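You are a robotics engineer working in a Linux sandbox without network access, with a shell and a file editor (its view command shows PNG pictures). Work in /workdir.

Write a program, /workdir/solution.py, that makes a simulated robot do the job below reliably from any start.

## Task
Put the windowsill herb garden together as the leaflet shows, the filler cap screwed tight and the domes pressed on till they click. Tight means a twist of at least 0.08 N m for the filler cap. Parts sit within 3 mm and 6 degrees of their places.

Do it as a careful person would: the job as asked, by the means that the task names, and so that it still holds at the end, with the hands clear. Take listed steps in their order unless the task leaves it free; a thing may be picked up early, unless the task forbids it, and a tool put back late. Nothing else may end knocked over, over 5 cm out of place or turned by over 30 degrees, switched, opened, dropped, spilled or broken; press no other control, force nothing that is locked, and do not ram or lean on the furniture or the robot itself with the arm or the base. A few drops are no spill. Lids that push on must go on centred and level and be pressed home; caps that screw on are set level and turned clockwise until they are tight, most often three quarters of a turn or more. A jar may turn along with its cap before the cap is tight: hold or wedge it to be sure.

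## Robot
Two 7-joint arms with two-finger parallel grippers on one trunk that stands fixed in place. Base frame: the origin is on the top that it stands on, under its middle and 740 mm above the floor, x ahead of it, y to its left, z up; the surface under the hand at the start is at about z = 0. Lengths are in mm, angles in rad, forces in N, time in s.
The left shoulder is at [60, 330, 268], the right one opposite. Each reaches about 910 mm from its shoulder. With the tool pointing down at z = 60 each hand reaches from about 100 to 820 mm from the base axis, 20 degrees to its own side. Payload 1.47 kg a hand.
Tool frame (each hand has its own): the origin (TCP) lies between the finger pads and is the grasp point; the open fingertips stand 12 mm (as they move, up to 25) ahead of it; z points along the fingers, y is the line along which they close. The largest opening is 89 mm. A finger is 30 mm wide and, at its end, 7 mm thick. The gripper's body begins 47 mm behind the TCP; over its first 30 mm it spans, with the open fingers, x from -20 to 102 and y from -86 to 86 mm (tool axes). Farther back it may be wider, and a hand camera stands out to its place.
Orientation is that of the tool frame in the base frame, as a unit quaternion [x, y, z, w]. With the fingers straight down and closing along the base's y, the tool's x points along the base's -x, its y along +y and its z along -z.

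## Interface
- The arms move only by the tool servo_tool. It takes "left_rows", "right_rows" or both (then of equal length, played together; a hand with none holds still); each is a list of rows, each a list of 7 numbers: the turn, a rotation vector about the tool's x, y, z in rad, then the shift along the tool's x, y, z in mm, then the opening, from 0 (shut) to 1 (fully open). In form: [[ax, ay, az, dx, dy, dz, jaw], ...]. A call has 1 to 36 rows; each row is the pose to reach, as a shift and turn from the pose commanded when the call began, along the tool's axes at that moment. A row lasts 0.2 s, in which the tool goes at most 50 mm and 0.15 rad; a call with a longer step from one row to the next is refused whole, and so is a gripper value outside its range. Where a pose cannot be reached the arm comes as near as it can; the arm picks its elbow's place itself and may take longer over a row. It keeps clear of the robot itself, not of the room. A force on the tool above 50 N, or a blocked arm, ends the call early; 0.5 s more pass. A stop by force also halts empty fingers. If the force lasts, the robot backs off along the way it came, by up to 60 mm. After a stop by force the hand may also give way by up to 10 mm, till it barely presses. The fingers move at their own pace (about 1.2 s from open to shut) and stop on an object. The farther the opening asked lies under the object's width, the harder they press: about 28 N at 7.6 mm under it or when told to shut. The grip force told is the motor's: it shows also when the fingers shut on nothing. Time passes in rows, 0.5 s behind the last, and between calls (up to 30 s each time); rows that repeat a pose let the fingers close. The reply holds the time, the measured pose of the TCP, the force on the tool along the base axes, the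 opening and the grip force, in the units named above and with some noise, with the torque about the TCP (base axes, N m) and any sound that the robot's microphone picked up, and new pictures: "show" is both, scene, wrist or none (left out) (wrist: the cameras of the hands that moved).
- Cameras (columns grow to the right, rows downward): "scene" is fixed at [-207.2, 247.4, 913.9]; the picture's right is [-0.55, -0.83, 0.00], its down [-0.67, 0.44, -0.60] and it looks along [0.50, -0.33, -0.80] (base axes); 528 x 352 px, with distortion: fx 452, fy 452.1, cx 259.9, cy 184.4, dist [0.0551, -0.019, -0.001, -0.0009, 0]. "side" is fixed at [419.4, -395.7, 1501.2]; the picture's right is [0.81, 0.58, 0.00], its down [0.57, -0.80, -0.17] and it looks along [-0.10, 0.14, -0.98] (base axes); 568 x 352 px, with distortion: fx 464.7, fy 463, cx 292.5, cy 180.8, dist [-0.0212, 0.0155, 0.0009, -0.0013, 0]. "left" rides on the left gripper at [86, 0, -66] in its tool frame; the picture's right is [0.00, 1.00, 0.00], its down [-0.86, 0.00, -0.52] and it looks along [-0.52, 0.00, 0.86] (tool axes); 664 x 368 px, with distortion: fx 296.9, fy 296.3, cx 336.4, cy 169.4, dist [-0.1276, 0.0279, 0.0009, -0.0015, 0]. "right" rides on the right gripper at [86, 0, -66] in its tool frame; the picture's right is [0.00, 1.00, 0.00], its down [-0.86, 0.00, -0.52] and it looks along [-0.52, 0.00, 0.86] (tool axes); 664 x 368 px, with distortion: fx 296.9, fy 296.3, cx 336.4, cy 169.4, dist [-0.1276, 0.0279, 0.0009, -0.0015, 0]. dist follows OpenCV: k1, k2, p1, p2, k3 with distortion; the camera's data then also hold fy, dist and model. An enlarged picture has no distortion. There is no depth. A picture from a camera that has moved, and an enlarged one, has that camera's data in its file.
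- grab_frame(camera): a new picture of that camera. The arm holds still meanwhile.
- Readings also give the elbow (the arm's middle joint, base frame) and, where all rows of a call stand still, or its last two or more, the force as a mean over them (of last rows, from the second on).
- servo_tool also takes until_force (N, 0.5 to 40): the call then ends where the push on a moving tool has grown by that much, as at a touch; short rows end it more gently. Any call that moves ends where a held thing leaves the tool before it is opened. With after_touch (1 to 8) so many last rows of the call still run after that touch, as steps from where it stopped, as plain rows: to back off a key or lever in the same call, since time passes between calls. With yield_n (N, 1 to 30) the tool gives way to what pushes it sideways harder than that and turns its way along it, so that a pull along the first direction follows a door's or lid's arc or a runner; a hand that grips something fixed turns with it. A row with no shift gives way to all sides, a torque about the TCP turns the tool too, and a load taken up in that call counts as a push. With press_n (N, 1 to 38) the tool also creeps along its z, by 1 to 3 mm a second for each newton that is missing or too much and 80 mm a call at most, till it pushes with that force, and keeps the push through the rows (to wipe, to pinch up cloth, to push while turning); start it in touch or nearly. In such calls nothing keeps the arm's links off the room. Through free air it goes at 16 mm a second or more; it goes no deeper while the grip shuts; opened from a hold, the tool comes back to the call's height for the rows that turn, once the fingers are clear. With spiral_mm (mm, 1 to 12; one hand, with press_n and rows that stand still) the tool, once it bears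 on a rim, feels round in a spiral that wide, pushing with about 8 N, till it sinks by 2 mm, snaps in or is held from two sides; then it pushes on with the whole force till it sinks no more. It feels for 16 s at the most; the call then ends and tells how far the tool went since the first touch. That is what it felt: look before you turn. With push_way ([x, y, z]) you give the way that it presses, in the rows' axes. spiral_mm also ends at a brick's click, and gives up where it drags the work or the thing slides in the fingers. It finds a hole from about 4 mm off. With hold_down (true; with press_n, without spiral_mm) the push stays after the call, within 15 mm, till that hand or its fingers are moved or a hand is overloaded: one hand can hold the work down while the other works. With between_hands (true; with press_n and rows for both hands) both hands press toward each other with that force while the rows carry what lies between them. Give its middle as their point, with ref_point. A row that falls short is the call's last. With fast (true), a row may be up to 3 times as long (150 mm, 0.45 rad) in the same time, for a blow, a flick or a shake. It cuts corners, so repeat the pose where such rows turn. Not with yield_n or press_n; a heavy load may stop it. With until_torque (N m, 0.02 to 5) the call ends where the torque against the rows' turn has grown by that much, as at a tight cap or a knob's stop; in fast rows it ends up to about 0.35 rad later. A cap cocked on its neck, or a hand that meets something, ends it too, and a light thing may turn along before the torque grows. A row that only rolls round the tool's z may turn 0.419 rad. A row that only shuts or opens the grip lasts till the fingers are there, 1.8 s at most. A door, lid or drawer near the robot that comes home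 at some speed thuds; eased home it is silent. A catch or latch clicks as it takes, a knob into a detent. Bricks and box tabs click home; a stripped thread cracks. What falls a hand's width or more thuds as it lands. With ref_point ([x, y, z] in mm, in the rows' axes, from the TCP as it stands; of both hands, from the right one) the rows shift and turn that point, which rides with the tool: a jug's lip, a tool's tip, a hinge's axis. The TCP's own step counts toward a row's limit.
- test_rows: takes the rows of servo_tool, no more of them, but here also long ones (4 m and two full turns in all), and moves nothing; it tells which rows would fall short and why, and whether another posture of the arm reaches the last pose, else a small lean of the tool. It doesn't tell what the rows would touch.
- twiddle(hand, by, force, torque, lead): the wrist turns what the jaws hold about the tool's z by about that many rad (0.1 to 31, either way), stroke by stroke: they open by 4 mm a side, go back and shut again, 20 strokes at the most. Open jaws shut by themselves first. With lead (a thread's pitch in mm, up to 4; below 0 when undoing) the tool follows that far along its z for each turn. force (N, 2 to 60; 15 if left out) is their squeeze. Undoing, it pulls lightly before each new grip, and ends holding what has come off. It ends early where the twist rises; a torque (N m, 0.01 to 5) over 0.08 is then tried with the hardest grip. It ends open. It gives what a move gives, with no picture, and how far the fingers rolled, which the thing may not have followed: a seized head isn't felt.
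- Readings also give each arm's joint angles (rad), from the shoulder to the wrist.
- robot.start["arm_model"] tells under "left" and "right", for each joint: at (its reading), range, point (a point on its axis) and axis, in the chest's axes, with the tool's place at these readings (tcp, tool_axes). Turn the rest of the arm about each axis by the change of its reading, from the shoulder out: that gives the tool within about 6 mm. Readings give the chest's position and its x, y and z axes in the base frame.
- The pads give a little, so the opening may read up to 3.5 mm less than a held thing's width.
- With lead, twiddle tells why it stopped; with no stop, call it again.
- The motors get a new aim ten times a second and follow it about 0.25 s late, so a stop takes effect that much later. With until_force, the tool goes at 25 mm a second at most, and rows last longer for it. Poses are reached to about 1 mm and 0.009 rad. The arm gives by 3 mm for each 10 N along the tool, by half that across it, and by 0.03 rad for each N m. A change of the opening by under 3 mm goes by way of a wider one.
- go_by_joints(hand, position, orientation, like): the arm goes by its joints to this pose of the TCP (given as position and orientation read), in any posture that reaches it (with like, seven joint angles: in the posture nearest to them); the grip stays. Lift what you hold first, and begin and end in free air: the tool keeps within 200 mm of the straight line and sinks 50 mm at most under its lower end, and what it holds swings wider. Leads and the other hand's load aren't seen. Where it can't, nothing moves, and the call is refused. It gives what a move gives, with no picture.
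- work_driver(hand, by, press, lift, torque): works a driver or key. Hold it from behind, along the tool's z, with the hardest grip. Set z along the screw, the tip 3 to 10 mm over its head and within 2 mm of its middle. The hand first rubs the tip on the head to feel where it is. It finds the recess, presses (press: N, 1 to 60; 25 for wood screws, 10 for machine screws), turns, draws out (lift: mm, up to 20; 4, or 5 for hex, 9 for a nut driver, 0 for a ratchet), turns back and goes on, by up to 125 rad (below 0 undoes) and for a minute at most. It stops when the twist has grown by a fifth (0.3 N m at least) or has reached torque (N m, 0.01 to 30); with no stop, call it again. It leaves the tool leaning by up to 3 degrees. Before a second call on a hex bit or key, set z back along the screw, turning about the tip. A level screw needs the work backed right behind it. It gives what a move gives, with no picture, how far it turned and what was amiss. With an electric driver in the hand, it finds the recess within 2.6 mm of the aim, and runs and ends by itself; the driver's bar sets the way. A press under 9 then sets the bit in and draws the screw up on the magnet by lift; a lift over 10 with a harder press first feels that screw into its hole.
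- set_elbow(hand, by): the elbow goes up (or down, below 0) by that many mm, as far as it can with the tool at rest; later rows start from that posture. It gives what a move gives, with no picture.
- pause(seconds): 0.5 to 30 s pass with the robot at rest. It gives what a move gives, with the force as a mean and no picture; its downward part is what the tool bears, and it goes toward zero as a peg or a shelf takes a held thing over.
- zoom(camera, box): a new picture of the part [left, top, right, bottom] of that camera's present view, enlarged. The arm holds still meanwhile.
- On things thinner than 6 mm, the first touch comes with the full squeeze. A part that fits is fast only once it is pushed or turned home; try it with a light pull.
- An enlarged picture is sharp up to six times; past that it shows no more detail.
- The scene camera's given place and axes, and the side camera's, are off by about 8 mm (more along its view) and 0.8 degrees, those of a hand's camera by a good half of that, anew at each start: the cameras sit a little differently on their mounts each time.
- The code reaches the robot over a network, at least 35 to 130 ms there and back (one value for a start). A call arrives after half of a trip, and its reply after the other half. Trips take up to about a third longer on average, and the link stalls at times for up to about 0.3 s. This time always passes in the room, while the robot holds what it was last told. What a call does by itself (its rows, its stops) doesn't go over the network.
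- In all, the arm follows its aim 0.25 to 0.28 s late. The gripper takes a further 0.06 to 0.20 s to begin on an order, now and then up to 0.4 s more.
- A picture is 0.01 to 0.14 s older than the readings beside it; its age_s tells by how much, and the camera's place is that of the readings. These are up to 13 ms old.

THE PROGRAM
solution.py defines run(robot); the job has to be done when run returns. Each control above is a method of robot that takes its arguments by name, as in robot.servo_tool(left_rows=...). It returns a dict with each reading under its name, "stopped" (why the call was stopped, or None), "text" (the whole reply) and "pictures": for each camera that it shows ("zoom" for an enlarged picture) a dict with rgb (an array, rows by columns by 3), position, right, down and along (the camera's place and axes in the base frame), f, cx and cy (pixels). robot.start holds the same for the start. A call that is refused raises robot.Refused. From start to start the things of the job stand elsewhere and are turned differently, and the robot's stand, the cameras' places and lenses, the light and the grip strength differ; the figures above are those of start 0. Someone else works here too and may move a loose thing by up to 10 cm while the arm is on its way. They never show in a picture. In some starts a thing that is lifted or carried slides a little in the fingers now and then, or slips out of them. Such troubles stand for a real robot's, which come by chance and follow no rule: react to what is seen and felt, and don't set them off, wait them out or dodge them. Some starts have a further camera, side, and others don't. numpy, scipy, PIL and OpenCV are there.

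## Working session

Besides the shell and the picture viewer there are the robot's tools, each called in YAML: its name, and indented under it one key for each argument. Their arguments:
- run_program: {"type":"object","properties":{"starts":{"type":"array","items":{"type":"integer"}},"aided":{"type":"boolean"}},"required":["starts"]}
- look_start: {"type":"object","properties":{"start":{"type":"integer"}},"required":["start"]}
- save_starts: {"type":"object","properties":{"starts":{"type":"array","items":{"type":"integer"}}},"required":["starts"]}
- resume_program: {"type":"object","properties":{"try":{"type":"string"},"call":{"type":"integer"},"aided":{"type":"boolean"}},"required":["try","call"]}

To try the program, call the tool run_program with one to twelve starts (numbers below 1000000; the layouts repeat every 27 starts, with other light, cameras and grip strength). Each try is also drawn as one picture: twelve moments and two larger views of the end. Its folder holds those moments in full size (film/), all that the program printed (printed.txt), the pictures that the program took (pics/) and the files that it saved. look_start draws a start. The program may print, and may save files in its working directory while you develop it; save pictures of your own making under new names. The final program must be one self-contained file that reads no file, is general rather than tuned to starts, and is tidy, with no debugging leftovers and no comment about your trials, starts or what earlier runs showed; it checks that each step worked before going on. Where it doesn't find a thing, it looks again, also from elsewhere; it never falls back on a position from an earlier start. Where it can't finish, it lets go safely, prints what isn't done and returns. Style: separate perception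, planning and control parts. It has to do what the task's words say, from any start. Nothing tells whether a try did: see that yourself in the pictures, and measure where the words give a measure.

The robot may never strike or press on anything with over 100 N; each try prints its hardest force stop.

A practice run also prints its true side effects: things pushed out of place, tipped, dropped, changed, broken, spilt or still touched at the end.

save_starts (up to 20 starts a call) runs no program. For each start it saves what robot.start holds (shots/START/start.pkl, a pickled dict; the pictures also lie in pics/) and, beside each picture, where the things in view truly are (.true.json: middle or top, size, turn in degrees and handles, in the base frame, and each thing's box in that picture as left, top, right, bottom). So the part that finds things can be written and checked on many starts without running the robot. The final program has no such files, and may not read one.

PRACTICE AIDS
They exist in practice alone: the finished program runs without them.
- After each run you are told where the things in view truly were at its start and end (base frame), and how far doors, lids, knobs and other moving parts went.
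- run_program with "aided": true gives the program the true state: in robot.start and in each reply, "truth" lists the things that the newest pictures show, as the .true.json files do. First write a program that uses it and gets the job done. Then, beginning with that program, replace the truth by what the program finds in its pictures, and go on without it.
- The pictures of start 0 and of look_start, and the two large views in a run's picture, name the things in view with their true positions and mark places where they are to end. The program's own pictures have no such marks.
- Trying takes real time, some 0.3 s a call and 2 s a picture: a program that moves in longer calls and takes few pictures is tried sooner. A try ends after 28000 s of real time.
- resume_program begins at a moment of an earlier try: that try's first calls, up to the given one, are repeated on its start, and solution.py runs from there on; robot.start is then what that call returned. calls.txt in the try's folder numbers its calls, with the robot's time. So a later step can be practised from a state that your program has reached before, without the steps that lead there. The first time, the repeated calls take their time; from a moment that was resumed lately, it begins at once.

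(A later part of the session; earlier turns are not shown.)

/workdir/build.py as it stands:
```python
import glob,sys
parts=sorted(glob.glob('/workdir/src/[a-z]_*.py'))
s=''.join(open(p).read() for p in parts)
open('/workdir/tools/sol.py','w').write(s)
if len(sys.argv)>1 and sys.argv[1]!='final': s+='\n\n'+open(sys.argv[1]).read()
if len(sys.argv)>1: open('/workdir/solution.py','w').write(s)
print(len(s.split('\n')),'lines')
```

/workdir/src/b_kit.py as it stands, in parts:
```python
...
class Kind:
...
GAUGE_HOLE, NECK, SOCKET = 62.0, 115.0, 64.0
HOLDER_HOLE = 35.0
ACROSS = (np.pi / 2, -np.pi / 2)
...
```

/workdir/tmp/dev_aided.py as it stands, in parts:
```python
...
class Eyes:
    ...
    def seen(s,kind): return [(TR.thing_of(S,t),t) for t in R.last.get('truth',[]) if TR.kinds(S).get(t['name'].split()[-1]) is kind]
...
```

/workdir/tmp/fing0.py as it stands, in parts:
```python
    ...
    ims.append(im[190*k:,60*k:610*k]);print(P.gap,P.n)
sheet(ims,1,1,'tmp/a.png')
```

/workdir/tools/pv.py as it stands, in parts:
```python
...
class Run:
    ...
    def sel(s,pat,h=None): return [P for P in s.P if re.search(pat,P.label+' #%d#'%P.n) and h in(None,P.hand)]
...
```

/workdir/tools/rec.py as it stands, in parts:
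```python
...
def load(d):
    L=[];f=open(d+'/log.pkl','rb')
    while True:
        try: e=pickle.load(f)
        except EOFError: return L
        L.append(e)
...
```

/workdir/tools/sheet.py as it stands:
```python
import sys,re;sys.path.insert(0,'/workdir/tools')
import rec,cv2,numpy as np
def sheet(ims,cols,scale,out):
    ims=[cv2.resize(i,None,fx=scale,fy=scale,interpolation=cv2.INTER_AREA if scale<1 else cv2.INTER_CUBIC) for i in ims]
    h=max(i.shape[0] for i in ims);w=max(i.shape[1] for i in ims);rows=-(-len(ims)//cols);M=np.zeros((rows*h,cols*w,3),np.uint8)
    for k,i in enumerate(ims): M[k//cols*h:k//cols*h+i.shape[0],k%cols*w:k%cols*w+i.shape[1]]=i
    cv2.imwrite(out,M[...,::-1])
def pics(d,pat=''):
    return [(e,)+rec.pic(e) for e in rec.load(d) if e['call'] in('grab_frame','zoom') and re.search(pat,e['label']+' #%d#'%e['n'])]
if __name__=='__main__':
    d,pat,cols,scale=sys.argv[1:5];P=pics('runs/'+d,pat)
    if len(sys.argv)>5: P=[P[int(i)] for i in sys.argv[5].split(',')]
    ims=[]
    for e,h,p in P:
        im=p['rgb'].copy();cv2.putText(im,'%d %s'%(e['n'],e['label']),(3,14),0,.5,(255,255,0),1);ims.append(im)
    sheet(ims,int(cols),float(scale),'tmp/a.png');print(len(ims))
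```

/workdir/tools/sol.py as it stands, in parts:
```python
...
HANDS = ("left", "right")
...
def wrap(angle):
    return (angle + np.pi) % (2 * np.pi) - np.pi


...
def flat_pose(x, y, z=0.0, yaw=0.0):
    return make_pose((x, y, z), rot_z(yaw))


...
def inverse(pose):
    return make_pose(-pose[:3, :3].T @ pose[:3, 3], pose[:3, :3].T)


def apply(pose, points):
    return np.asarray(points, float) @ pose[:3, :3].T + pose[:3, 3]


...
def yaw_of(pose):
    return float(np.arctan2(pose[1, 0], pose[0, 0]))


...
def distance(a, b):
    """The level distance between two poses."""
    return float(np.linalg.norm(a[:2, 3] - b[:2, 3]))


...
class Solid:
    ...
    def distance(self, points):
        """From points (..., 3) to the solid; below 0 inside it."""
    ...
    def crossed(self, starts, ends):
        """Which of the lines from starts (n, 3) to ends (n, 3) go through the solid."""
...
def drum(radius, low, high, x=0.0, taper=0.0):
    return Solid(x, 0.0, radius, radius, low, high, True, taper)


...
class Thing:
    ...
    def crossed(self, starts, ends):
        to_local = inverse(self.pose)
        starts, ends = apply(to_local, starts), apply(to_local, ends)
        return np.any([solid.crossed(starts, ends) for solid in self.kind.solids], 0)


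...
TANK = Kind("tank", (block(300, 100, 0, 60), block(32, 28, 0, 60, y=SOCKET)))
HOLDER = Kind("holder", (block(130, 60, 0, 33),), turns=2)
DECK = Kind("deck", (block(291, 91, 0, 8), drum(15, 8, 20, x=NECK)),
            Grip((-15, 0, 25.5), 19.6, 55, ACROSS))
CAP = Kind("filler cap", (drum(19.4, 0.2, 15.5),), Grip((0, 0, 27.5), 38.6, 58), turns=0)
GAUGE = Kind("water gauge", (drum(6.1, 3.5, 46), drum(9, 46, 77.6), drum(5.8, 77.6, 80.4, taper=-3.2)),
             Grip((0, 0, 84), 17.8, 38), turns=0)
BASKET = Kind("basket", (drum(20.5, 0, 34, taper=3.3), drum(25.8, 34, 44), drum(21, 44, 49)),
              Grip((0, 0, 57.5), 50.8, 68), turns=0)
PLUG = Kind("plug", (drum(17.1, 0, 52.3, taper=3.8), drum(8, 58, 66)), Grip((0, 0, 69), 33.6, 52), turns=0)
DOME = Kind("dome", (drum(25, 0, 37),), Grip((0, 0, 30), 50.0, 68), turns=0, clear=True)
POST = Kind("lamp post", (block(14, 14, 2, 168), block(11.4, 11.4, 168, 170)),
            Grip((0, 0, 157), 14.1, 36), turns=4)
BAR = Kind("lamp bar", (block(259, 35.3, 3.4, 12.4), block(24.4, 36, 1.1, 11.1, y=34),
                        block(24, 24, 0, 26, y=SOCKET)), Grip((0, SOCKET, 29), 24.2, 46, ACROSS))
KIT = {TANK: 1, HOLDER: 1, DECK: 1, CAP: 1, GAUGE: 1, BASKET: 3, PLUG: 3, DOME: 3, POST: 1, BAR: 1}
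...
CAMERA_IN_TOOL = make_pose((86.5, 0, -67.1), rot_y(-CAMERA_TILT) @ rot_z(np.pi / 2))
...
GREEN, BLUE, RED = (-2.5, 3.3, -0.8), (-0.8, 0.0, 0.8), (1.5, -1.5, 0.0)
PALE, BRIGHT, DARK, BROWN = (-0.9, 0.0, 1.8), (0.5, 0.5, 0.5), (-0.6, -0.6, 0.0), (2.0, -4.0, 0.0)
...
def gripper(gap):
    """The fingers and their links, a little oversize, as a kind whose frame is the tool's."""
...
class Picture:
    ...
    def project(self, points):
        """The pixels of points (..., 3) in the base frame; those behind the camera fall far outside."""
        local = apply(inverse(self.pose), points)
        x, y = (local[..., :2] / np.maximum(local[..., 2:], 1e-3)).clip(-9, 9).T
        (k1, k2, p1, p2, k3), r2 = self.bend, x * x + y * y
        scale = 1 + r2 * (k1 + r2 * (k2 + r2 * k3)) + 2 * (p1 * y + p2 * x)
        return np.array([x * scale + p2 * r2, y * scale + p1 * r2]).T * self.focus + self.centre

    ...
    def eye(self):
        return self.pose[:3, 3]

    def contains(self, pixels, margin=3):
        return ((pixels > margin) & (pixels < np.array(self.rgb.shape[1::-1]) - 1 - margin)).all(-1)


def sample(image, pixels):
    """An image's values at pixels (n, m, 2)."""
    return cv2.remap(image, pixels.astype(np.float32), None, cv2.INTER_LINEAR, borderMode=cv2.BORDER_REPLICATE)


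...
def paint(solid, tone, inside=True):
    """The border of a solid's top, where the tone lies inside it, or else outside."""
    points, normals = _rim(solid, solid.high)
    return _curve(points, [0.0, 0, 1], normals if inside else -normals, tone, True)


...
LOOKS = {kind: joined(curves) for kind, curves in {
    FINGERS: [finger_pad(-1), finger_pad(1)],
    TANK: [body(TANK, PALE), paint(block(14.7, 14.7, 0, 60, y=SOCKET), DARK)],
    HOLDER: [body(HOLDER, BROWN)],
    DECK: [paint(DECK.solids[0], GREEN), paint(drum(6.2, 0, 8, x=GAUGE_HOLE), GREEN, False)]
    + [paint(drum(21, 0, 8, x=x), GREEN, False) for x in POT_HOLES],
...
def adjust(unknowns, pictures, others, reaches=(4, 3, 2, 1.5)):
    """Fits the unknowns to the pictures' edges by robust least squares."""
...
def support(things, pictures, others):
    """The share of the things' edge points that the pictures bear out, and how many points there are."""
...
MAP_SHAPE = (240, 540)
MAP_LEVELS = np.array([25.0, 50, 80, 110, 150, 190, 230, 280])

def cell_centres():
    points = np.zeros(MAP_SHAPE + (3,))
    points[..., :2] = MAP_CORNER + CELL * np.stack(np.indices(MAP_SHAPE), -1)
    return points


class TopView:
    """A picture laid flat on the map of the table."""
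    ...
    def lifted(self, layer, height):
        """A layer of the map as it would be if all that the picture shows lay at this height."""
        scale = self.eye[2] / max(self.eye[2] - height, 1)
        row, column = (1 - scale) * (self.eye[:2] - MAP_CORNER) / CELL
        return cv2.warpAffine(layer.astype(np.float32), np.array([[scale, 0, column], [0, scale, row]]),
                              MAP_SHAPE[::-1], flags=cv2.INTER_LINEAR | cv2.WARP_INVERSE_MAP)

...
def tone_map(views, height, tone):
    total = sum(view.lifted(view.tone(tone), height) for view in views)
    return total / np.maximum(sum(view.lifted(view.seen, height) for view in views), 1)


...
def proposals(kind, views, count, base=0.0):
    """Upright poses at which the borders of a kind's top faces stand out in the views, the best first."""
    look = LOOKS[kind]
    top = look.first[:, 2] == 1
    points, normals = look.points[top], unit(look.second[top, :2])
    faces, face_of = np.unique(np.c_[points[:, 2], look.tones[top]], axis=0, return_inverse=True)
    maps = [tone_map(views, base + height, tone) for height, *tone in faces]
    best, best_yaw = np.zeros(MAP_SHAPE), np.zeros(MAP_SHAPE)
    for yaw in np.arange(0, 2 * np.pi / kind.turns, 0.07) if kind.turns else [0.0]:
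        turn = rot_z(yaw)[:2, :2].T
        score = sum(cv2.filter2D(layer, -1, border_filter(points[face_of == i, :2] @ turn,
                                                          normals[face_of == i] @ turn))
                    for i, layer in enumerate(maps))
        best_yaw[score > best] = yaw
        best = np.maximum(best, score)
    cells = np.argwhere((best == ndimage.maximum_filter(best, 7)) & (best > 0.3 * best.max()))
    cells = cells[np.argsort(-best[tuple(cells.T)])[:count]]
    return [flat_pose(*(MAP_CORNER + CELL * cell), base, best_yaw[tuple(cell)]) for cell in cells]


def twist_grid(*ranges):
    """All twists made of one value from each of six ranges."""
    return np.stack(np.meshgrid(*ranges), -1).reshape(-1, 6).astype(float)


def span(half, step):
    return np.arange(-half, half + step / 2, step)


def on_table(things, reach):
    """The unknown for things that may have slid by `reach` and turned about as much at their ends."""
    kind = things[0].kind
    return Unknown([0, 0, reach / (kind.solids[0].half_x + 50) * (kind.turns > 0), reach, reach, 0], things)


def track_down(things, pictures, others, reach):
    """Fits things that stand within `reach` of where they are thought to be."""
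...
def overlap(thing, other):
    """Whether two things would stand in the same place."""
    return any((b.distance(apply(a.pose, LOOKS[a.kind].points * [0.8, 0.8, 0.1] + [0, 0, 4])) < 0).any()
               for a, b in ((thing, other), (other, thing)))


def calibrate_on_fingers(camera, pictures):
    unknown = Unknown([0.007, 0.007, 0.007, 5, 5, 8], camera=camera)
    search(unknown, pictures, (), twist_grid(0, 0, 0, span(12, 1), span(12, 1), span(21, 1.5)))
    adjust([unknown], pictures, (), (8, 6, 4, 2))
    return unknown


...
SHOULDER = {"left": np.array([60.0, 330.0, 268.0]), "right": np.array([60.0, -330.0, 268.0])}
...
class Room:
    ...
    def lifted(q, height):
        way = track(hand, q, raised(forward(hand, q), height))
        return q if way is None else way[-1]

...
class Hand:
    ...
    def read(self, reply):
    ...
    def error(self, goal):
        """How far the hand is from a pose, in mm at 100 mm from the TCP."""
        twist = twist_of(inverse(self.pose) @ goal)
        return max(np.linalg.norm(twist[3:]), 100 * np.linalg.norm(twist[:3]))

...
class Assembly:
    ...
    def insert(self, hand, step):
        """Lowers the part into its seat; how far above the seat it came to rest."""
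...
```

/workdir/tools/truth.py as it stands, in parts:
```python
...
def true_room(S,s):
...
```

```bash
cd /workdir && cat > tmp/col0.py <<'E'
import sys,time;sys.path.insert(0,'tools')
from pv import *
from sol import *
for name in sys.argv[1:]:
    R=Run(name);T=TR.true_room(S,R.start%27).things;pics=R.sel('survey');o=[]
    for k,pts in((HOLDER,[[0,20,33],[0,-20,33],[55,20,33],[-55,-20,33]]),(PLUG,[[12,0,52],[-12,0,52],[0,12,52],[0,-12,52]]),(BASKET,[[23,0,44],[-23,0,44],[0,23,44],[0,-23,44]]),(PLUG,[[24,0,0],[-24,0,0],[0,24,0],[0,-24,0]])):
        v=[]
        for t in T:
            if t.kind is k:
                for P in pics:
                    p=apply(t.pose,pts);px=P.project(p);ok=P.contains(px)&~P.gripper.crossed(p,P.eye[None])
                    if ok.any(): v+=list(sample(P.colours,px[ok][:,None])[:,0])
        o.append((k.name[:4],np.median(v,0)))
    print(name,[c.table for c in R.cams.values()],*['%s %s'%x for x in o])
    if name==sys.argv[1]:
        V=[TopView(P) for P in pics]
        ims=[np.repeat((tone_map(V,h,t)[30:220,40:380]*420).clip(0,255).astype(np.uint8)[...,None],3,-1) for h,t in((33,BROWN),(52,DARK),(62,GREEN),(4,PALE))]
        sheet(ims,2,2,'tmp/a.png')
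E
python3 tmp/col0.py 011_start0 011_start2 011_start9 011_start3 011_start4 011_start5 011_start6 009_start10 009_start12 009_start18
```

```text
011_start0 [array([123., 123., 104.]), array([121. , 137. , 126.5])] hold [0.89 0.74 0.69] plug [0.54 0.49 0.51] bask [0.29 0.33 0.41] plug [0.96 0.9  0.86]
011_start2 [array([129., 125., 108.]), array([145., 152., 134.])] hold [0.78 0.69 0.67] plug [0.43 0.42 0.46] bask [0.29 0.33 0.4 ] plug [0.79 0.78 0.77]
011_start9 [array([139., 146., 123.]), array([136., 137., 115.])] hold [0.85 0.71 0.66] plug [0.47 0.45 0.48] bask [0.31 0.35 0.44] plug [0.9  0.87 0.84]
011_start3 [array([136., 141., 130.]), array([125., 128., 111.])] hold [1.   0.82 0.79] plug [0.57 0.53 0.57] bask [0.31 0.33 0.41] plug [0.99 0.93 0.88]
011_start4 [array([129., 123., 100.]), array([160., 154., 130.])] hold [0.81 0.7  0.69] plug [0.47 0.46 0.49] bask [0.29 0.32 0.39] plug [0.74 0.72 0.67]
011_start5 [array([115., 121., 112.]), array([102., 110., 104.])] hold [0.83 0.71 0.66] plug [0.43 0.46 0.45] bask [0.31 0.36 0.47] plug [0.78 0.78 0.7 ]
011_start6 [array([114., 117.,  96.]), array([154., 149., 117.])] hold [0.75 0.66 0.65] plug [0.47 0.44 0.47] bask [0.27 0.3  0.38] plug [0.83 0.82 0.79]
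009_start10 [array([76., 79., 71.]), array([135., 134., 114.])] hold [0.82 0.68 0.68] plug [0.52 0.52 0.54] bask [0.39 0.42 0.52] plug [0.84 0.83 0.82]
009_start12 [array([114., 142., 126.]), array([ 94., 100.,  95.])] hold [0.93 0.81 0.75] plug [0.48 0.44 0.49] bask [0.32 0.35 0.47] plug [0.97 0.9  0.89]
009_start18 [array([135., 148., 141.]), array([133., 139., 127.])] hold [0.87 0.76 0.69] plug [0.43 0.41 0.44] bask [0.34 0.36 0.46] plug [0.77 0.73 0.69]
```

View /workdir/tmp/a.png

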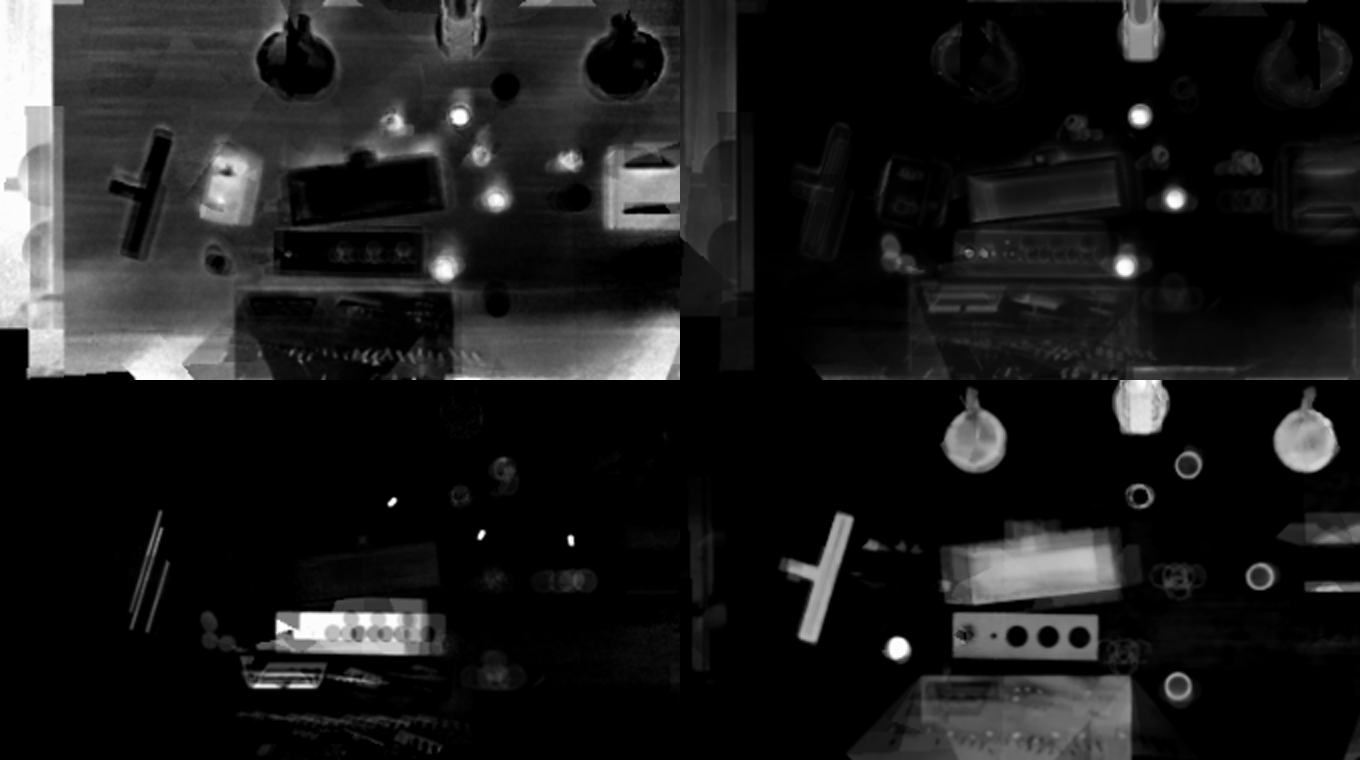

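```bash
cd /workdir && python3 - <<'E'
p='src/d_eyes.py';s=open(p).read()
s=s.replace("    look = LOOKS[kind]\n    top","    look = paint(drum(5, 0, 62), GREEN) if kind is PLUG else LOOKS[kind]    # a plug's sprout shows best\n    top")
s+='''

def fitted(kind, poses, pictures, known):
    """Things fitted at these poses and the share of their edges that the pictures bear out, the best first."""
    found = []
    for pose in poses:
        thing = Thing(kind, pose)
        if not any(overlap(thing, other) for other in known):
            track_down([thing], pictures, known, 6)
            share, count = support([thing], pictures, known)
            found.append((share * count / (count + 10), thing))
    return sorted(found, key=lambda entry: -entry[0])
'''
open(p,'w').write(s)
E
python3 build.py; cat > tmp/det1.py <<'E'
import sys,time;sys.path.insert(0,'tools')
from pv import *
from sol import *
for name in sys.argv[1:]:
    R=Run(name);t0=time.time();T=TR.true_room(S,R.start%27).things;pics=R.sel('survey')
    for h,c in R.cams.items():
        c.error=np.eye(4);calibrate_on_fingers(c,pics)
    V=[TopView(P) for P in pics];known=[];print(name,len(pics),end=' ')
    for k in(DECK,TANK,BAR,CAP,BASKET,PLUG,DOME,GAUGE,HOLDER):
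        if k is HOLDER:
            g=known[-1].pose;pr=[flat_pose(*g[:2,3],0,a)@flat_pose(35,0) for a in np.arange(0,2*np.pi,.1)]
            pr=sorted(pr,key=lambda p:-support([Thing(k,p)],pics,known)[0])[:4];F=fitted(k,pr,pics,known[:-1])
        else: F=fitted(k,proposals(k,V,6+KIT[k],5*(k is GAUGE)),pics,known)
        good=[];bad=[0]
        for sc,t in F:
            d=min(distance(t.pose,x.pose) for x in T if x.kind is k)
            if d<8:
                if not any(distance(t.pose,x.pose)<10 for _,_,x in good): good.append((sc,d,t))
            else: bad.append(sc)
        known+=[g[2] for g in good]
        print(k.name[-4:],'%s%.2f/%.2f d%.1f'%('MISS ' if len(good)<KIT[k] else '',min([g[0] for g in good]+[1]),max(bad),max([g[1] for g in good]+[0])),end='|')
    post=[t for t in T if t.kind is POST][0];print(' post yaw %.0f'%np.degrees(wrap(4*(yaw_of(post.pose)-yaw_of(known[-1].pose)))/4),'%.0fs'%(time.time()-t0))
E
(python3 tmp/det1.py 011_start0 011_start2 011_start9 011_start3 011_start4 011_start5 011_start6 > tmp/o1 2>&1 & python3 tmp/det1.py 011_start7 011_start17 009_start1 009_start10 009_start12 009_start18 010_start19 > tmp/o2 2>&1; wait); cat tmp/o1 tmp/o2
```

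```text
1461 lines
011_start0 10 deck 0.92/0.66 d0.9|tank 0.91/0.40 d0.2| bar 0.94/0.00 d0.5| cap 0.75/0.00 d0.7|sket 0.84/0.28 d0.6|plug 0.96/0.23 d1.3|dome 0.87/0.21 d0.9|auge 0.58/0.30 d0.3|lder 0.50/0.00 d0.7| post yaw -0 25s
011_start2 10 deck 0.91/0.63 d1.1|tank 0.83/0.18 d1.2| bar 0.91/0.00 d0.9| cap 0.70/0.11 d0.9|sket 0.85/0.29 d1.0|plug 0.95/0.32 d1.4|dome 0.90/0.18 d1.8|auge 0.56/0.23 d1.0|lder 0.69/0.00 d1.2| post yaw -0 23s
011_start9 10 deck 0.86/0.60 d0.5|tank 0.88/0.23 d1.2| bar 0.78/0.39 d0.4| cap 0.68/0.11 d0.4|sket 0.88/0.27 d1.0|plug 0.95/0.26 d1.1|dome 0.73/0.29 d1.0|auge 0.58/0.17 d0.3|lder 0.66/0.27 d0.2| post yaw 0 22s
011_start3 10 deck 0.89/0.63 d1.1|tank 0.73/0.18 d0.7| bar 0.83/0.46 d1.3| cap 0.66/0.16 d1.4|sket 0.84/0.29 d1.5|plug 0.87/0.27 d1.5|dome 0.87/0.17 d1.1|auge 0.54/0.18 d1.7|lder 0.56/0.35 d1.9| post yaw -1 22s
011_start4 10 deck 0.95/0.63 d0.3|tank 0.86/0.35 d1.1| bar 0.87/0.00 d0.6| cap 0.73/0.00 d0.5|sket 0.82/0.29 d0.7|plug 0.93/0.29 d0.8|dome 0.93/0.20 d0.9|auge 0.58/0.19 d0.8|lder 0.58/0.00 d2.1| post yaw -0 21s
011_start5 10 deck 0.86/0.62 d1.0|tank 0.91/0.19 d1.0| bar 0.84/0.49 d2.0| cap 0.74/0.00 d1.2|sket 0.74/0.33 d1.1|plug 0.72/0.27 d1.6|dome 0.84/0.26 d1.6|auge 0.67/0.17 d1.9|lder 0.43/0.35 d1.0| post yaw -2 21s
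011_start6 10 deck 0.90/0.64 d1.1|tank 0.90/0.35 d1.1| bar 0.81/0.48 d0.9| cap 0.73/0.13 d0.7|sket 0.87/0.31 d1.2|plug 0.91/0.26 d1.2|dome 0.93/0.18 d1.5|auge 0.52/0.16 d0.9|lder 0.65/0.00 d0.9| post yaw -0 23s
011_start7 10 deck 0.92/0.64 d0.9|tank 0.90/0.21 d0.9| bar 0.89/0.32 d1.4| cap 0.88/0.14 d0.9|sket 0.88/0.30 d0.8|plug 0.91/0.26 d2.0|dome 0.96/0.19 d2.0|auge 0.56/0.29 d2.7|lder 0.56/0.00 d3.9| post yaw -2 27s
011_start17 10 deck 0.91/0.64 d0.7|tank 0.79/0.27 d1.2| bar 0.71/0.32 d0.4| cap 0.85/0.17 d1.5|sket 0.85/0.33 d1.0|plug 0.94/0.34 d1.5|dome 0.93/0.21 d0.5|auge 0.67/0.20 d0.4|lder 0.47/0.34 d3.4| post yaw -2 21s
009_start1 10 deck 0.90/0.70 d1.0|tank 0.91/0.33 d0.6| bar 0.89/0.35 d0.6| cap 0.91/0.11 d0.9|sket 0.81/0.30 d0.8|plug 0.92/0.27 d0.6|dome 0.92/0.20 d0.8|auge 0.69/0.18 d0.7|lder 0.51/0.00 d0.1| post yaw -0 24s
009_start10 10 deck 0.93/0.60 d1.3|tank 0.92/0.28 d1.3| bar 0.81/0.00 d1.8| cap 0.77/0.00 d1.0|sket 0.75/0.31 d0.9|plug 0.88/0.26 d1.2|dome 0.87/0.12 d1.6|auge 0.63/0.18 d2.2|lder 0.45/0.31 d3.0| post yaw 0 17s
009_start12 10 deck 0.79/0.61 d1.6|tank 0.87/0.17 d1.2| bar 0.88/0.53 d1.5| cap 0.85/0.00 d1.1|sket 0.68/0.30 d2.0|plug 0.92/0.37 d1.3|dome 0.90/0.12 d1.3|auge 0.66/0.21 d1.5|lder 0.43/0.30 d1.9| post yaw 0 23s
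009_start18 10 deck 0.93/0.63 d1.3|tank 0.94/0.41 d1.5| bar 0.96/0.28 d0.9| cap 0.65/0.11 d0.5|sket 0.86/0.24 d1.3|plug 0.81/0.33 d1.6|dome 0.96/0.15 d1.5|auge 0.60/0.28 d1.1|lder 0.59/0.00 d5.0| post yaw 0 21s
Traceback (most recent call last):
  File "/workdir/tmp/det1.py", line 5, in <module>
    R=Run(name);t0=time.time();T=TR.true_room(S,R.start%27).things;pics=R.sel('survey')
  File "/workdir/tools/pv.py", line 19, in __init__
    c.table=np.median(np.vstack(v),0)
                      ~~~~~~~~~^^^
ValueError: need at least one array to concatenate
```

```bash
cd /workdir && cat >> src/d_eyes.py <<'E'


def find(kind, poses, pictures, known, count=1):
    """Up to `count` things of a kind that stand near some of these poses, clear of the known things."""
    found = []
    for share, thing in fitted(kind, poses, pictures, known):
        if share > LEAST_SUPPORT.get(kind, 0.55) and not any(overlap(thing, other) for other in found):
            found.append(thing)
    return found[:count]


def find_kit(pictures):
    views, things = [TopView(picture) for picture in pictures], []
    for kind in (DECK, TANK, BAR, CAP, BASKET, PLUG, DOME):
        things += find(kind, proposals(kind, views, 6 + KIT[kind]), pictures, things, KIT[kind])
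    for gauge in find(GAUGE, proposals(GAUGE, views, 6, HOLDER_FLOOR), pictures, things):
        around = [flat_pose(*gauge.pose[:2, 3], 0, yaw) @ flat_pose(HOLDER_HOLE, 0)
                  for yaw in np.arange(0, 2 * np.pi, 0.1)]
        around.sort(key=lambda pose: -support([Thing(HOLDER, pose)], pictures, [gauge, *things])[0])
        for holder in find(HOLDER, around[:4], pictures, things):
            post = Thing(POST, holder.pose @ flat_pose(HOLDER_HOLE, 0, HOLDER_FLOOR))
            things += [gauge, holder, post]
    return things


def table_colour(hand, pictures):
    points = SHOULDER[hand] * [1, 1, 0] + twist_grid(0, 0, 0, np.arange(90, 390, 8), span(300, 8), 0)[:, 3:]
    colours = []
    for picture in pictures:
        pixels = picture.project(points)
        columns, rows = pixels[picture.contains(pixels) & ~picture.gripper.crossed(points, picture.eye[None])].T
        colours.append(picture.rgb[rows.astype(int), columns.astype(int)])
    return np.median(np.vstack(colours), 0)


def stranger_heights(pictures, things):
    """How high anything but the kit may stand on each cell: up to the lowest level that a view sees through."""
    heights, points = np.full(MAP_SHAPE, MAP_LEVELS[-1]), cell_centres()
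    own = [Thing(Kind("column", (drum(70, 0, 400),)), flat_pose(*SHOULDER[hand][:2])) for hand in HANDS]
    for picture in pictures:
        view = TopView(picture)
        red, green, blue = np.moveaxis(cv2.blur(view.colours, (2, 2)), -1, 0)
        bare = (np.abs(red - green) < 0.11 * green) & (np.abs(blue - green) < 0.16 * green) & (green > 0.3)
        kit = np.zeros(MAP_SHAPE, bool)
        kit[view.seen] = np.any([thing.crossed(points[view.seen], view.eye[None]) for thing in things], 0)
        bare = ndimage.binary_opening((bare | ndimage.binary_dilation(kit, iterations=3)) & view.seen, iterations=2)
        for level in np.r_[0, MAP_LEVELS[:-1]]:
            heights[(view.lifted(bare, level) > 0.5) & (heights > level)] = level
    for thing in own:
        heights[thing.distance(points) <= 0] = 0
    return ndimage.grey_opening(heights, 3)
E
python3 - <<'E'
p='/workdir/src/d_eyes.py';s=open(p).read()
s=s.replace("\n\ndef cell_centres","\n# The share of a thing's edges that has to show for it to count as found, where that isn't the usual 0.55.\nLEAST_SUPPORT = {DECK: 0.72, BAR: 0.6, CAP: 0.45, GAUGE: 0.42, HOLDER: 0.37}\n\n\ndef cell_centres",1).replace("280])\n\n# The","280])\n# The")
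open(p,'w').write(s)
p='/workdir/src/b_kit.py';s=open(p).read()
s=s.replace("HOLDER_HOLE = 35.0","HOLDER_HOLE, HOLDER_FLOOR = 35.0, 5.0")
open(p,'w').write(s)
E
python3 build.py; cat > tmp/det2.py <<'E'
import sys,time;sys.path.insert(0,'tools')
from pv import *
from sol import *
for name in sys.argv[1:]:
    R=Run(name);t0=time.time();T=TR.true_room(S,R.start%27).things;pics=R.sel('survey');U=[];ref={}
    for h,c in R.cams.items():
        ref[h]=c.error;c.error=np.eye(4);c.table=table_colour(h,R.sel('survey',h));U.append(calibrate_on_fingers(c,pics))
    K=find_kit(pics)
    adjust(U+[on_table([t],3) for t in K],pics,K,(4,3,2,2,1.5,1.5))
    print(name,len(K),' '.join('%s %.1f'%(t.kind.name[-4:],min(distance(t.pose,x.pose) for x in T if x.kind is t.kind)) for t in K),end=' ')
    for h,c in R.cams.items():
        d=CAMERA_IN_TOOL@inverse(ref[h])@c.error@inverse(CAMERA_IN_TOOL);print(apply(d,[0,0,100]),end='')
    H=stranger_heights(pics,K);print(' %.0fs'%(time.time()-t0))
    pickle.dump(({h:c.error for h,c in R.cams.items()},[(t.kind.name,t.pose) for t in K],H),open('tmp/stock_%s.pkl'%name,'wb'))
    V=[TopView(P) for P in pics];im=(sum(v.colours*v.seen[...,None] for v in V)/np.maximum(sum(v.seen for v in V),1)[...,None]*[150,140,110]).clip(0,255).astype(np.uint8)
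    hm=cv2.applyColorMap((H/280*255).astype(np.uint8),cv2.COLORMAP_JET)[...,::-1].copy();hm[H==0]=im[H==0]
    cv2.imwrite('tmp/map_%s.png'%name,np.hstack([im[::-1,::-1],hm[::-1,::-1]])[...,::-1])
E
(python3 tmp/det2.py 011_start0 011_start2 011_start9 011_start3 011_start4 011_start5 011_start6 > tmp/o1 2>&1 & python3 tmp/det2.py 011_start7 011_start17 009_start1 009_start10 009_start12 009_start18 > tmp/o2 2>&1; wait); cat tmp/o1 tmp/o2; python3 -c "
import cv2,glob,numpy as np
f=sorted(glob.glob('tmp/map_*.png'));cv2.imwrite('tmp/a.png',np.vstack([cv2.imread(x) for x in f[:6]]))"
```

```text
1514 lines
011_start0 16 deck 0.6 tank 0.4  bar 0.4  cap 0.5 sket 0.3 sket 0.2 sket 0.4 plug 0.6 plug 0.6 plug 0.8 dome 0.4 dome 0.4 dome 0.6 auge 0.4 lder 0.6 post 0.9 [ -0.07  -0.03 100.32][ -0.13  -0.21 100.49] 25s
011_start2 16 deck 0.6 tank 0.6  bar 0.6  cap 0.4 sket 0.3 sket 0.6 sket 0.5 plug 0.2 plug 0.4 plug 0.6 dome 0.3 dome 1.0 dome 0.2 auge 0.5 lder 0.6 post 0.8 [  0.08   0.11 100.13][  0.02  -0.24 100.07] 30s
011_start9 16 deck 0.8 tank 0.7  bar 0.1  cap 0.1 sket 0.9 sket 0.5 sket 0.6 plug 0.8 plug 1.0 plug 0.7 dome 0.5 dome 0.1 dome 0.4 auge 0.3 lder 0.1 post 0.6 [ -0.32   0.08 100.31][ 0.04 -0.06 99.96] 31s
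011_start3 16 deck 0.8 tank 0.3  bar 0.5  cap 1.1 sket 1.3 sket 0.7 sket 1.3 plug 1.1 plug 1.0 plug 1.1 dome 0.6 dome 0.4 dome 0.8 auge 0.9 lder 0.7 post 0.6 [-0.03  0.05 99.92][ 0.13 -0.17 99.68] 30s
011_start4 16 deck 0.3 tank 0.5  bar 0.2  cap 0.2 sket 0.1 sket 0.4 sket 0.4 plug 0.4 plug 0.5 plug 0.7 dome 0.2 dome 0.7 dome 0.4 auge 0.4 lder 1.3 post 0.3 [  0.09   0.06 100.07][ -0.28  -0.09 100.2 ] 24s
011_start5 16 deck 0.8 tank 0.3  bar 0.9  cap 1.0 sket 1.0 sket 0.9 sket 0.8 plug 1.0 plug 0.3 plug 0.4 dome 0.2 dome 0.5 dome 0.7 auge 0.5 lder 0.1 post 0.9 [  1.37   0.78 103.16][  1.52  -2.12 100.48] 20s
011_start6 16 deck 0.5 tank 0.3  bar 0.9  cap 0.6 sket 0.7 sket 0.7 sket 0.5 plug 0.8 plug 0.8 plug 0.3 dome 0.7 dome 0.7 dome 0.3 auge 0.1 lder 0.3 post 0.2 [ 0.03 -0.04 99.64][ 0.32 -0.13 99.49] 19s
011_start7 16 deck 0.5 tank 1.2  bar 1.0  cap 1.2 sket 0.2 sket 0.8 sket 0.8 plug 1.3 plug 0.4 plug 0.4 dome 1.1 dome 1.1 dome 1.5 auge 0.8 lder 3.8 post 0.5 [-0.06  0.13 99.87][-0.05 -0.15 99.55] 25s
011_start17 16 deck 0.4 tank 0.2  bar 0.7  cap 0.6 sket 0.2 sket 0.4 sket 0.5 plug 0.7 plug 0.6 plug 0.9 dome 0.7 dome 0.6 dome 0.6 auge 0.9 lder 2.0 post 0.5 [  0.21  -1.15 100.34][  0.1   -0.19 100.2 ] 31s
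009_start1 16 deck 0.6 tank 0.6  bar 0.6  cap 0.8 sket 0.7 sket 0.9 sket 0.6 plug 0.8 plug 0.4 plug 0.9 dome 0.7 dome 0.7 dome 0.6 auge 0.3 lder 0.7 post 0.9 [-5.49 -1.73 98.86][ -0.56  -2.18 108.27] 31s
009_start10 16 deck 1.1 tank 1.0  bar 0.9  cap 0.8 sket 0.4 sket 0.7 sket 0.4 plug 0.5 plug 0.3 plug 0.8 dome 0.7 dome 0.6 dome 0.2 auge 1.6 lder 2.0 post 1.1 [ -1.88  -1.91 104.52][  0.1   -4.39 100.2 ] 25s
009_start12 16 deck 0.6 tank 0.8  bar 0.7  cap 1.1 sket 0.8 sket 0.9 sket 2.1 plug 0.3 plug 0.9 plug 0.7 dome 1.1 dome 1.2 dome 0.9 auge 0.4 lder 1.0 post 0.2 [ -0.89   2.55 105.25][  4.05  -0.07 100.26] 26s
009_start18 16 deck 0.9 tank 1.1  bar 1.0  cap 0.4 sket 0.7 sket 1.1 sket 1.2 plug 1.1 plug 1.0 plug 0.8 dome 1.3 dome 0.9 dome 0.6 auge 0.8 lder 4.5 post 0.9 [ -5.26   2.77 106.03][ 6.92  0.08 98.56] 19s
```

View /workdir/tmp/a.png

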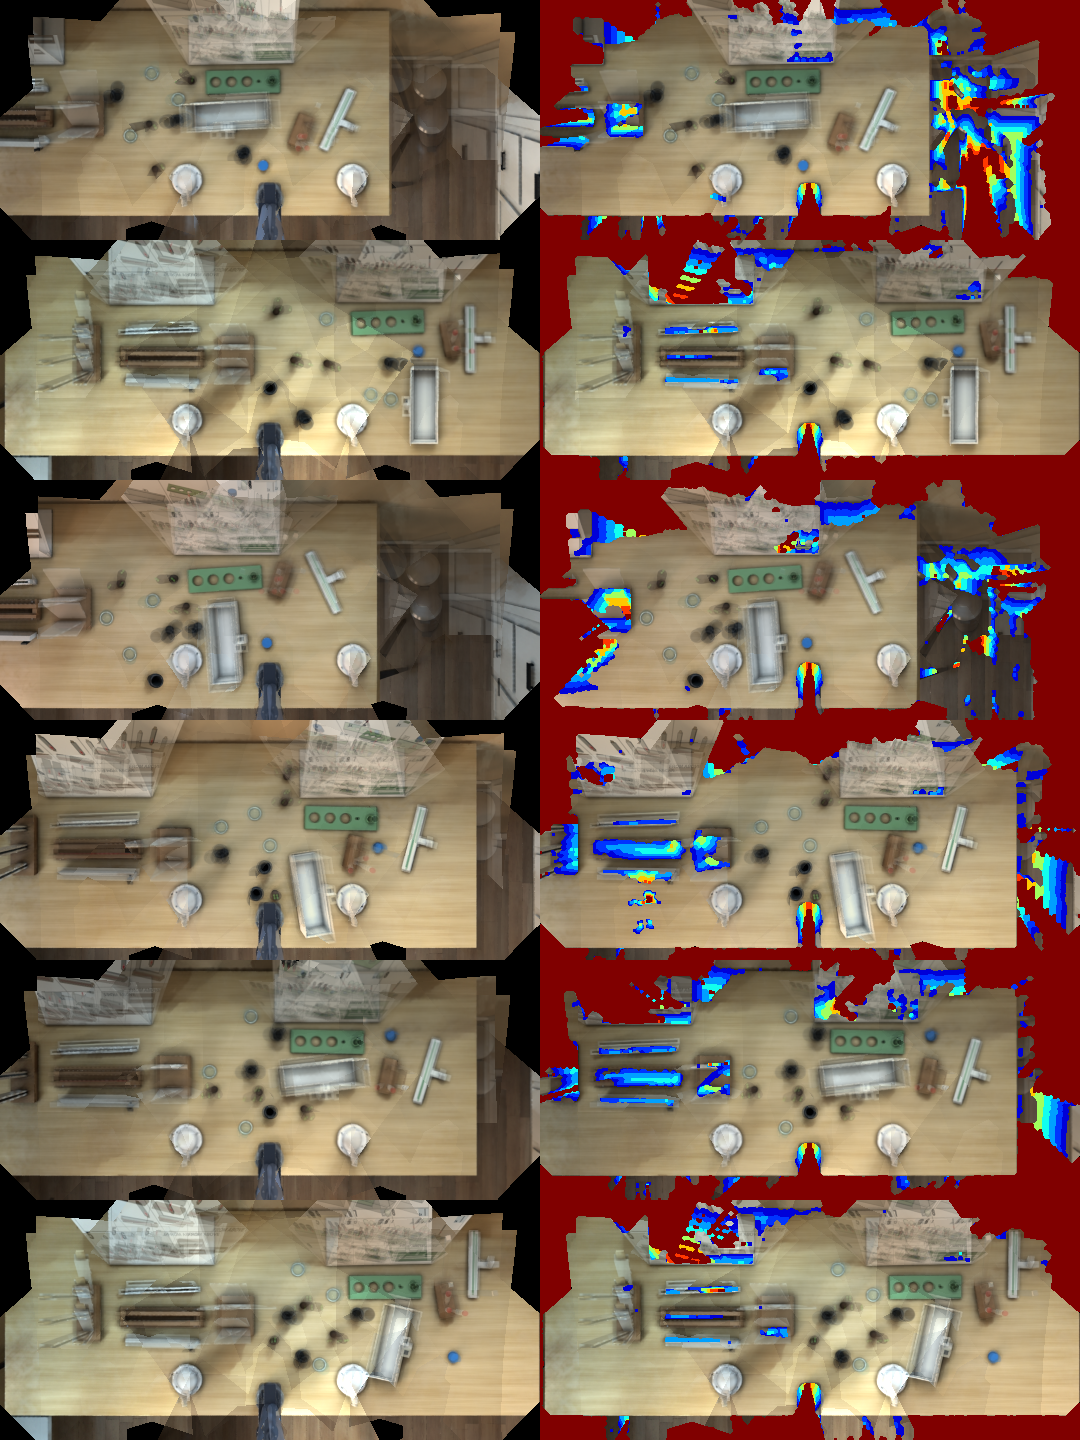

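```bash
cd /workdir; cat > tmp/col1.py <<'E'
import sys,time;sys.path.insert(0,'tools')
from pv import *
from sol import *
ims=[]
for name,idx in(('009_start10',(6,7)),('009_start12',(1,6)),('009_start17',(2,7)),('009_start1',(1,6))):
    R=Run(name);pics=R.sel('survey')
    for i in idx:
        P=pics[i];c=cv2.blur(P.colours,(3,3));u=np.log(c[...,2]/c[...,0]);
        m=0
        for _ in range(6): m=np.median(u[(abs(u-m)<.12)&(c[...,1]>.5)])
        print(name,i,'%.2f'%m,end='; ')
        ims+=[P.rgb,cv2.applyColorMap(((u-m)*400+100).clip(0,255).astype(np.uint8),cv2.COLORMAP_JET)[...,::-1]]
sheet(ims,4,.6,'tmp/a.png')
E
python3 tmp/col1.py
```

```text
009_start10 6 -0.06; 009_start10 7 -0.07; 009_start12 1 0.11; 009_start12 6 -0.12; 009_start17 2 -0.02; 009_start17 7 -0.08; 009_start1 1 0.10; 009_start1 6 -0.06; 
```

View /workdir/tmp/a.png

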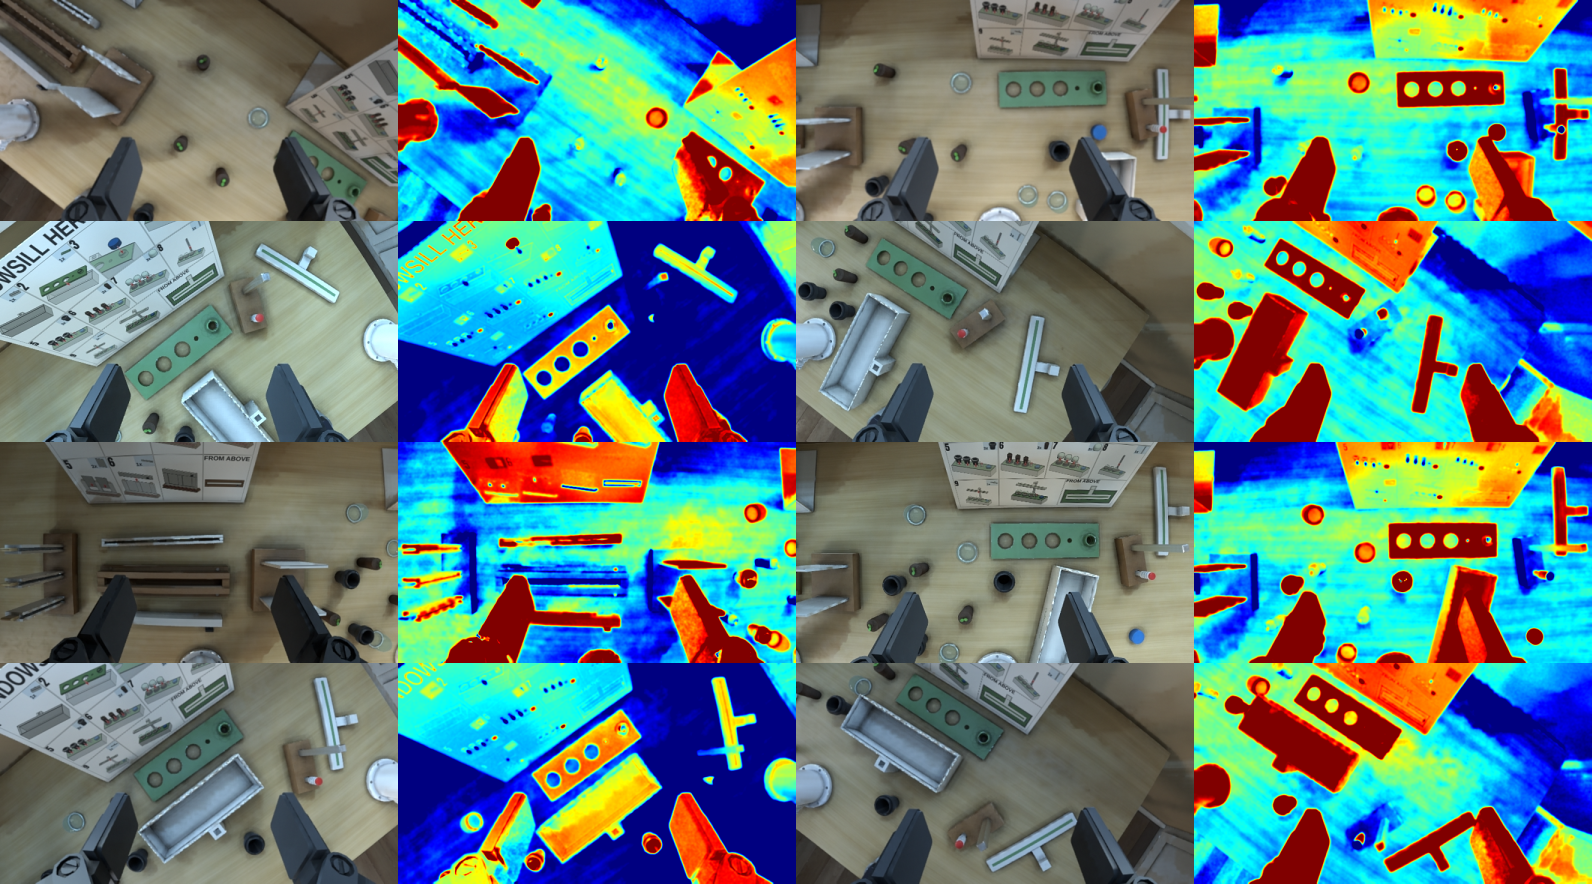

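```bash
cd /workdir && python3 - <<'E'
p='/workdir/src/d_eyes.py';s=open(p).read()
a=s.index('def stranger_heights')
s=s[:a]+'''def bare_table(view, things):
    """The cells where a view shows the kit or the table: wide smooth areas that are tinted like its front strip."""
    points, shade = cell_centres(), np.log(cv2.blur(view.colours, (2, 2)) + 0.02)
    kit = np.zeros(MAP_SHAPE, bool)
    kit[view.seen] = np.any([thing.crossed(points[view.seen], view.eye[None]) for thing in things], 0)
    kit = ndimage.binary_dilation(kit, iterations=3)
    strip = view.seen & ~kit & (np.abs(points[..., 0] - 170) < 170) & (shade[..., 1] > -0.7)
    red, green, blue = np.moveaxis(shade - (np.median(shade[strip], 0) if strip.any() else 0), -1, 0)
    smooth = ndimage.morphological_gradient(green, 3) < 0.25
    bare = smooth & (np.abs(blue - red + 0.04) < 0.18) & (red - green < 0.09) & (green > -1.1)
    areas = ndimage.label(ndimage.binary_opening((bare | kit) & view.seen, iterations=2))[0]
    return (areas > 0) & (np.bincount(areas.ravel())[areas] > 700)


def stranger_heights(pictures, things):
    """How high anything but the kit may stand on each cell: up to the lowest level that a view sees through."""
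    heights = np.full(MAP_SHAPE, MAP_LEVELS[-1])
    for view in map(TopView, pictures):
        bare = bare_table(view, things)
        for level in np.r_[0, MAP_LEVELS[:-1]]:
            heights[(view.lifted(bare, level) > 0.5) & (heights > level)] = level
    for foot, radius in ((SHOULDER["left"], 95), (SHOULDER["right"], 95), (np.zeros(3), 70)):
        heights[np.linalg.norm((cell_centres() - foot)[..., :2], axis=-1) < radius] = 0    # the robot itself
    return ndimage.grey_opening(heights, 3)
'''
open(p,'w').write(s)
E
python3 build.py; cat > tmp/det3.py <<'E'
import sys,time;sys.path.insert(0,'tools')
from pv import *
from sol import *
KN={k.name:k for k in KIT};ims=[]
for name in sys.argv[1:]:
    R=Run(name);pics=R.sel('survey');err,K,_=pickle.load(open('tmp/stock_%s.pkl'%name,'rb'));K=[Thing(KN[n],p) for n,p in K]
    for h,c in R.cams.items(): c.error=err[h];c.table=table_colour(h,R.sel('survey',h))
    H=stranger_heights(pics,K);pickle.dump((err,[(t.kind.name,t.pose) for t in K],H),open('tmp/stock_%s.pkl'%name,'wb'))
    V=[TopView(P) for P in pics];im=(sum(v.colours*v.seen[...,None] for v in V)/np.maximum(sum(v.seen for v in V),1)[...,None]*[150,140,110]).clip(0,255).astype(np.uint8)
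    hm=cv2.applyColorMap((H/280*255).astype(np.uint8),cv2.COLORMAP_JET)[...,::-1].copy();hm[H==0]=im[H==0]
    hm=hm[::-1,::-1].copy();cv2.putText(hm,name[9:],(3,14),0,.5,(255,255,255),1);ims.append(hm)
sheet(ims,3,1,'tmp/a.png')
E
python3 tmp/det3.py 011_start0 011_start2 011_start9 011_start3 011_start4 011_start5 011_start6 011_start7 011_start17 009_start1 009_start10 009_start12 009_start18
```

```text
1522 lines
```

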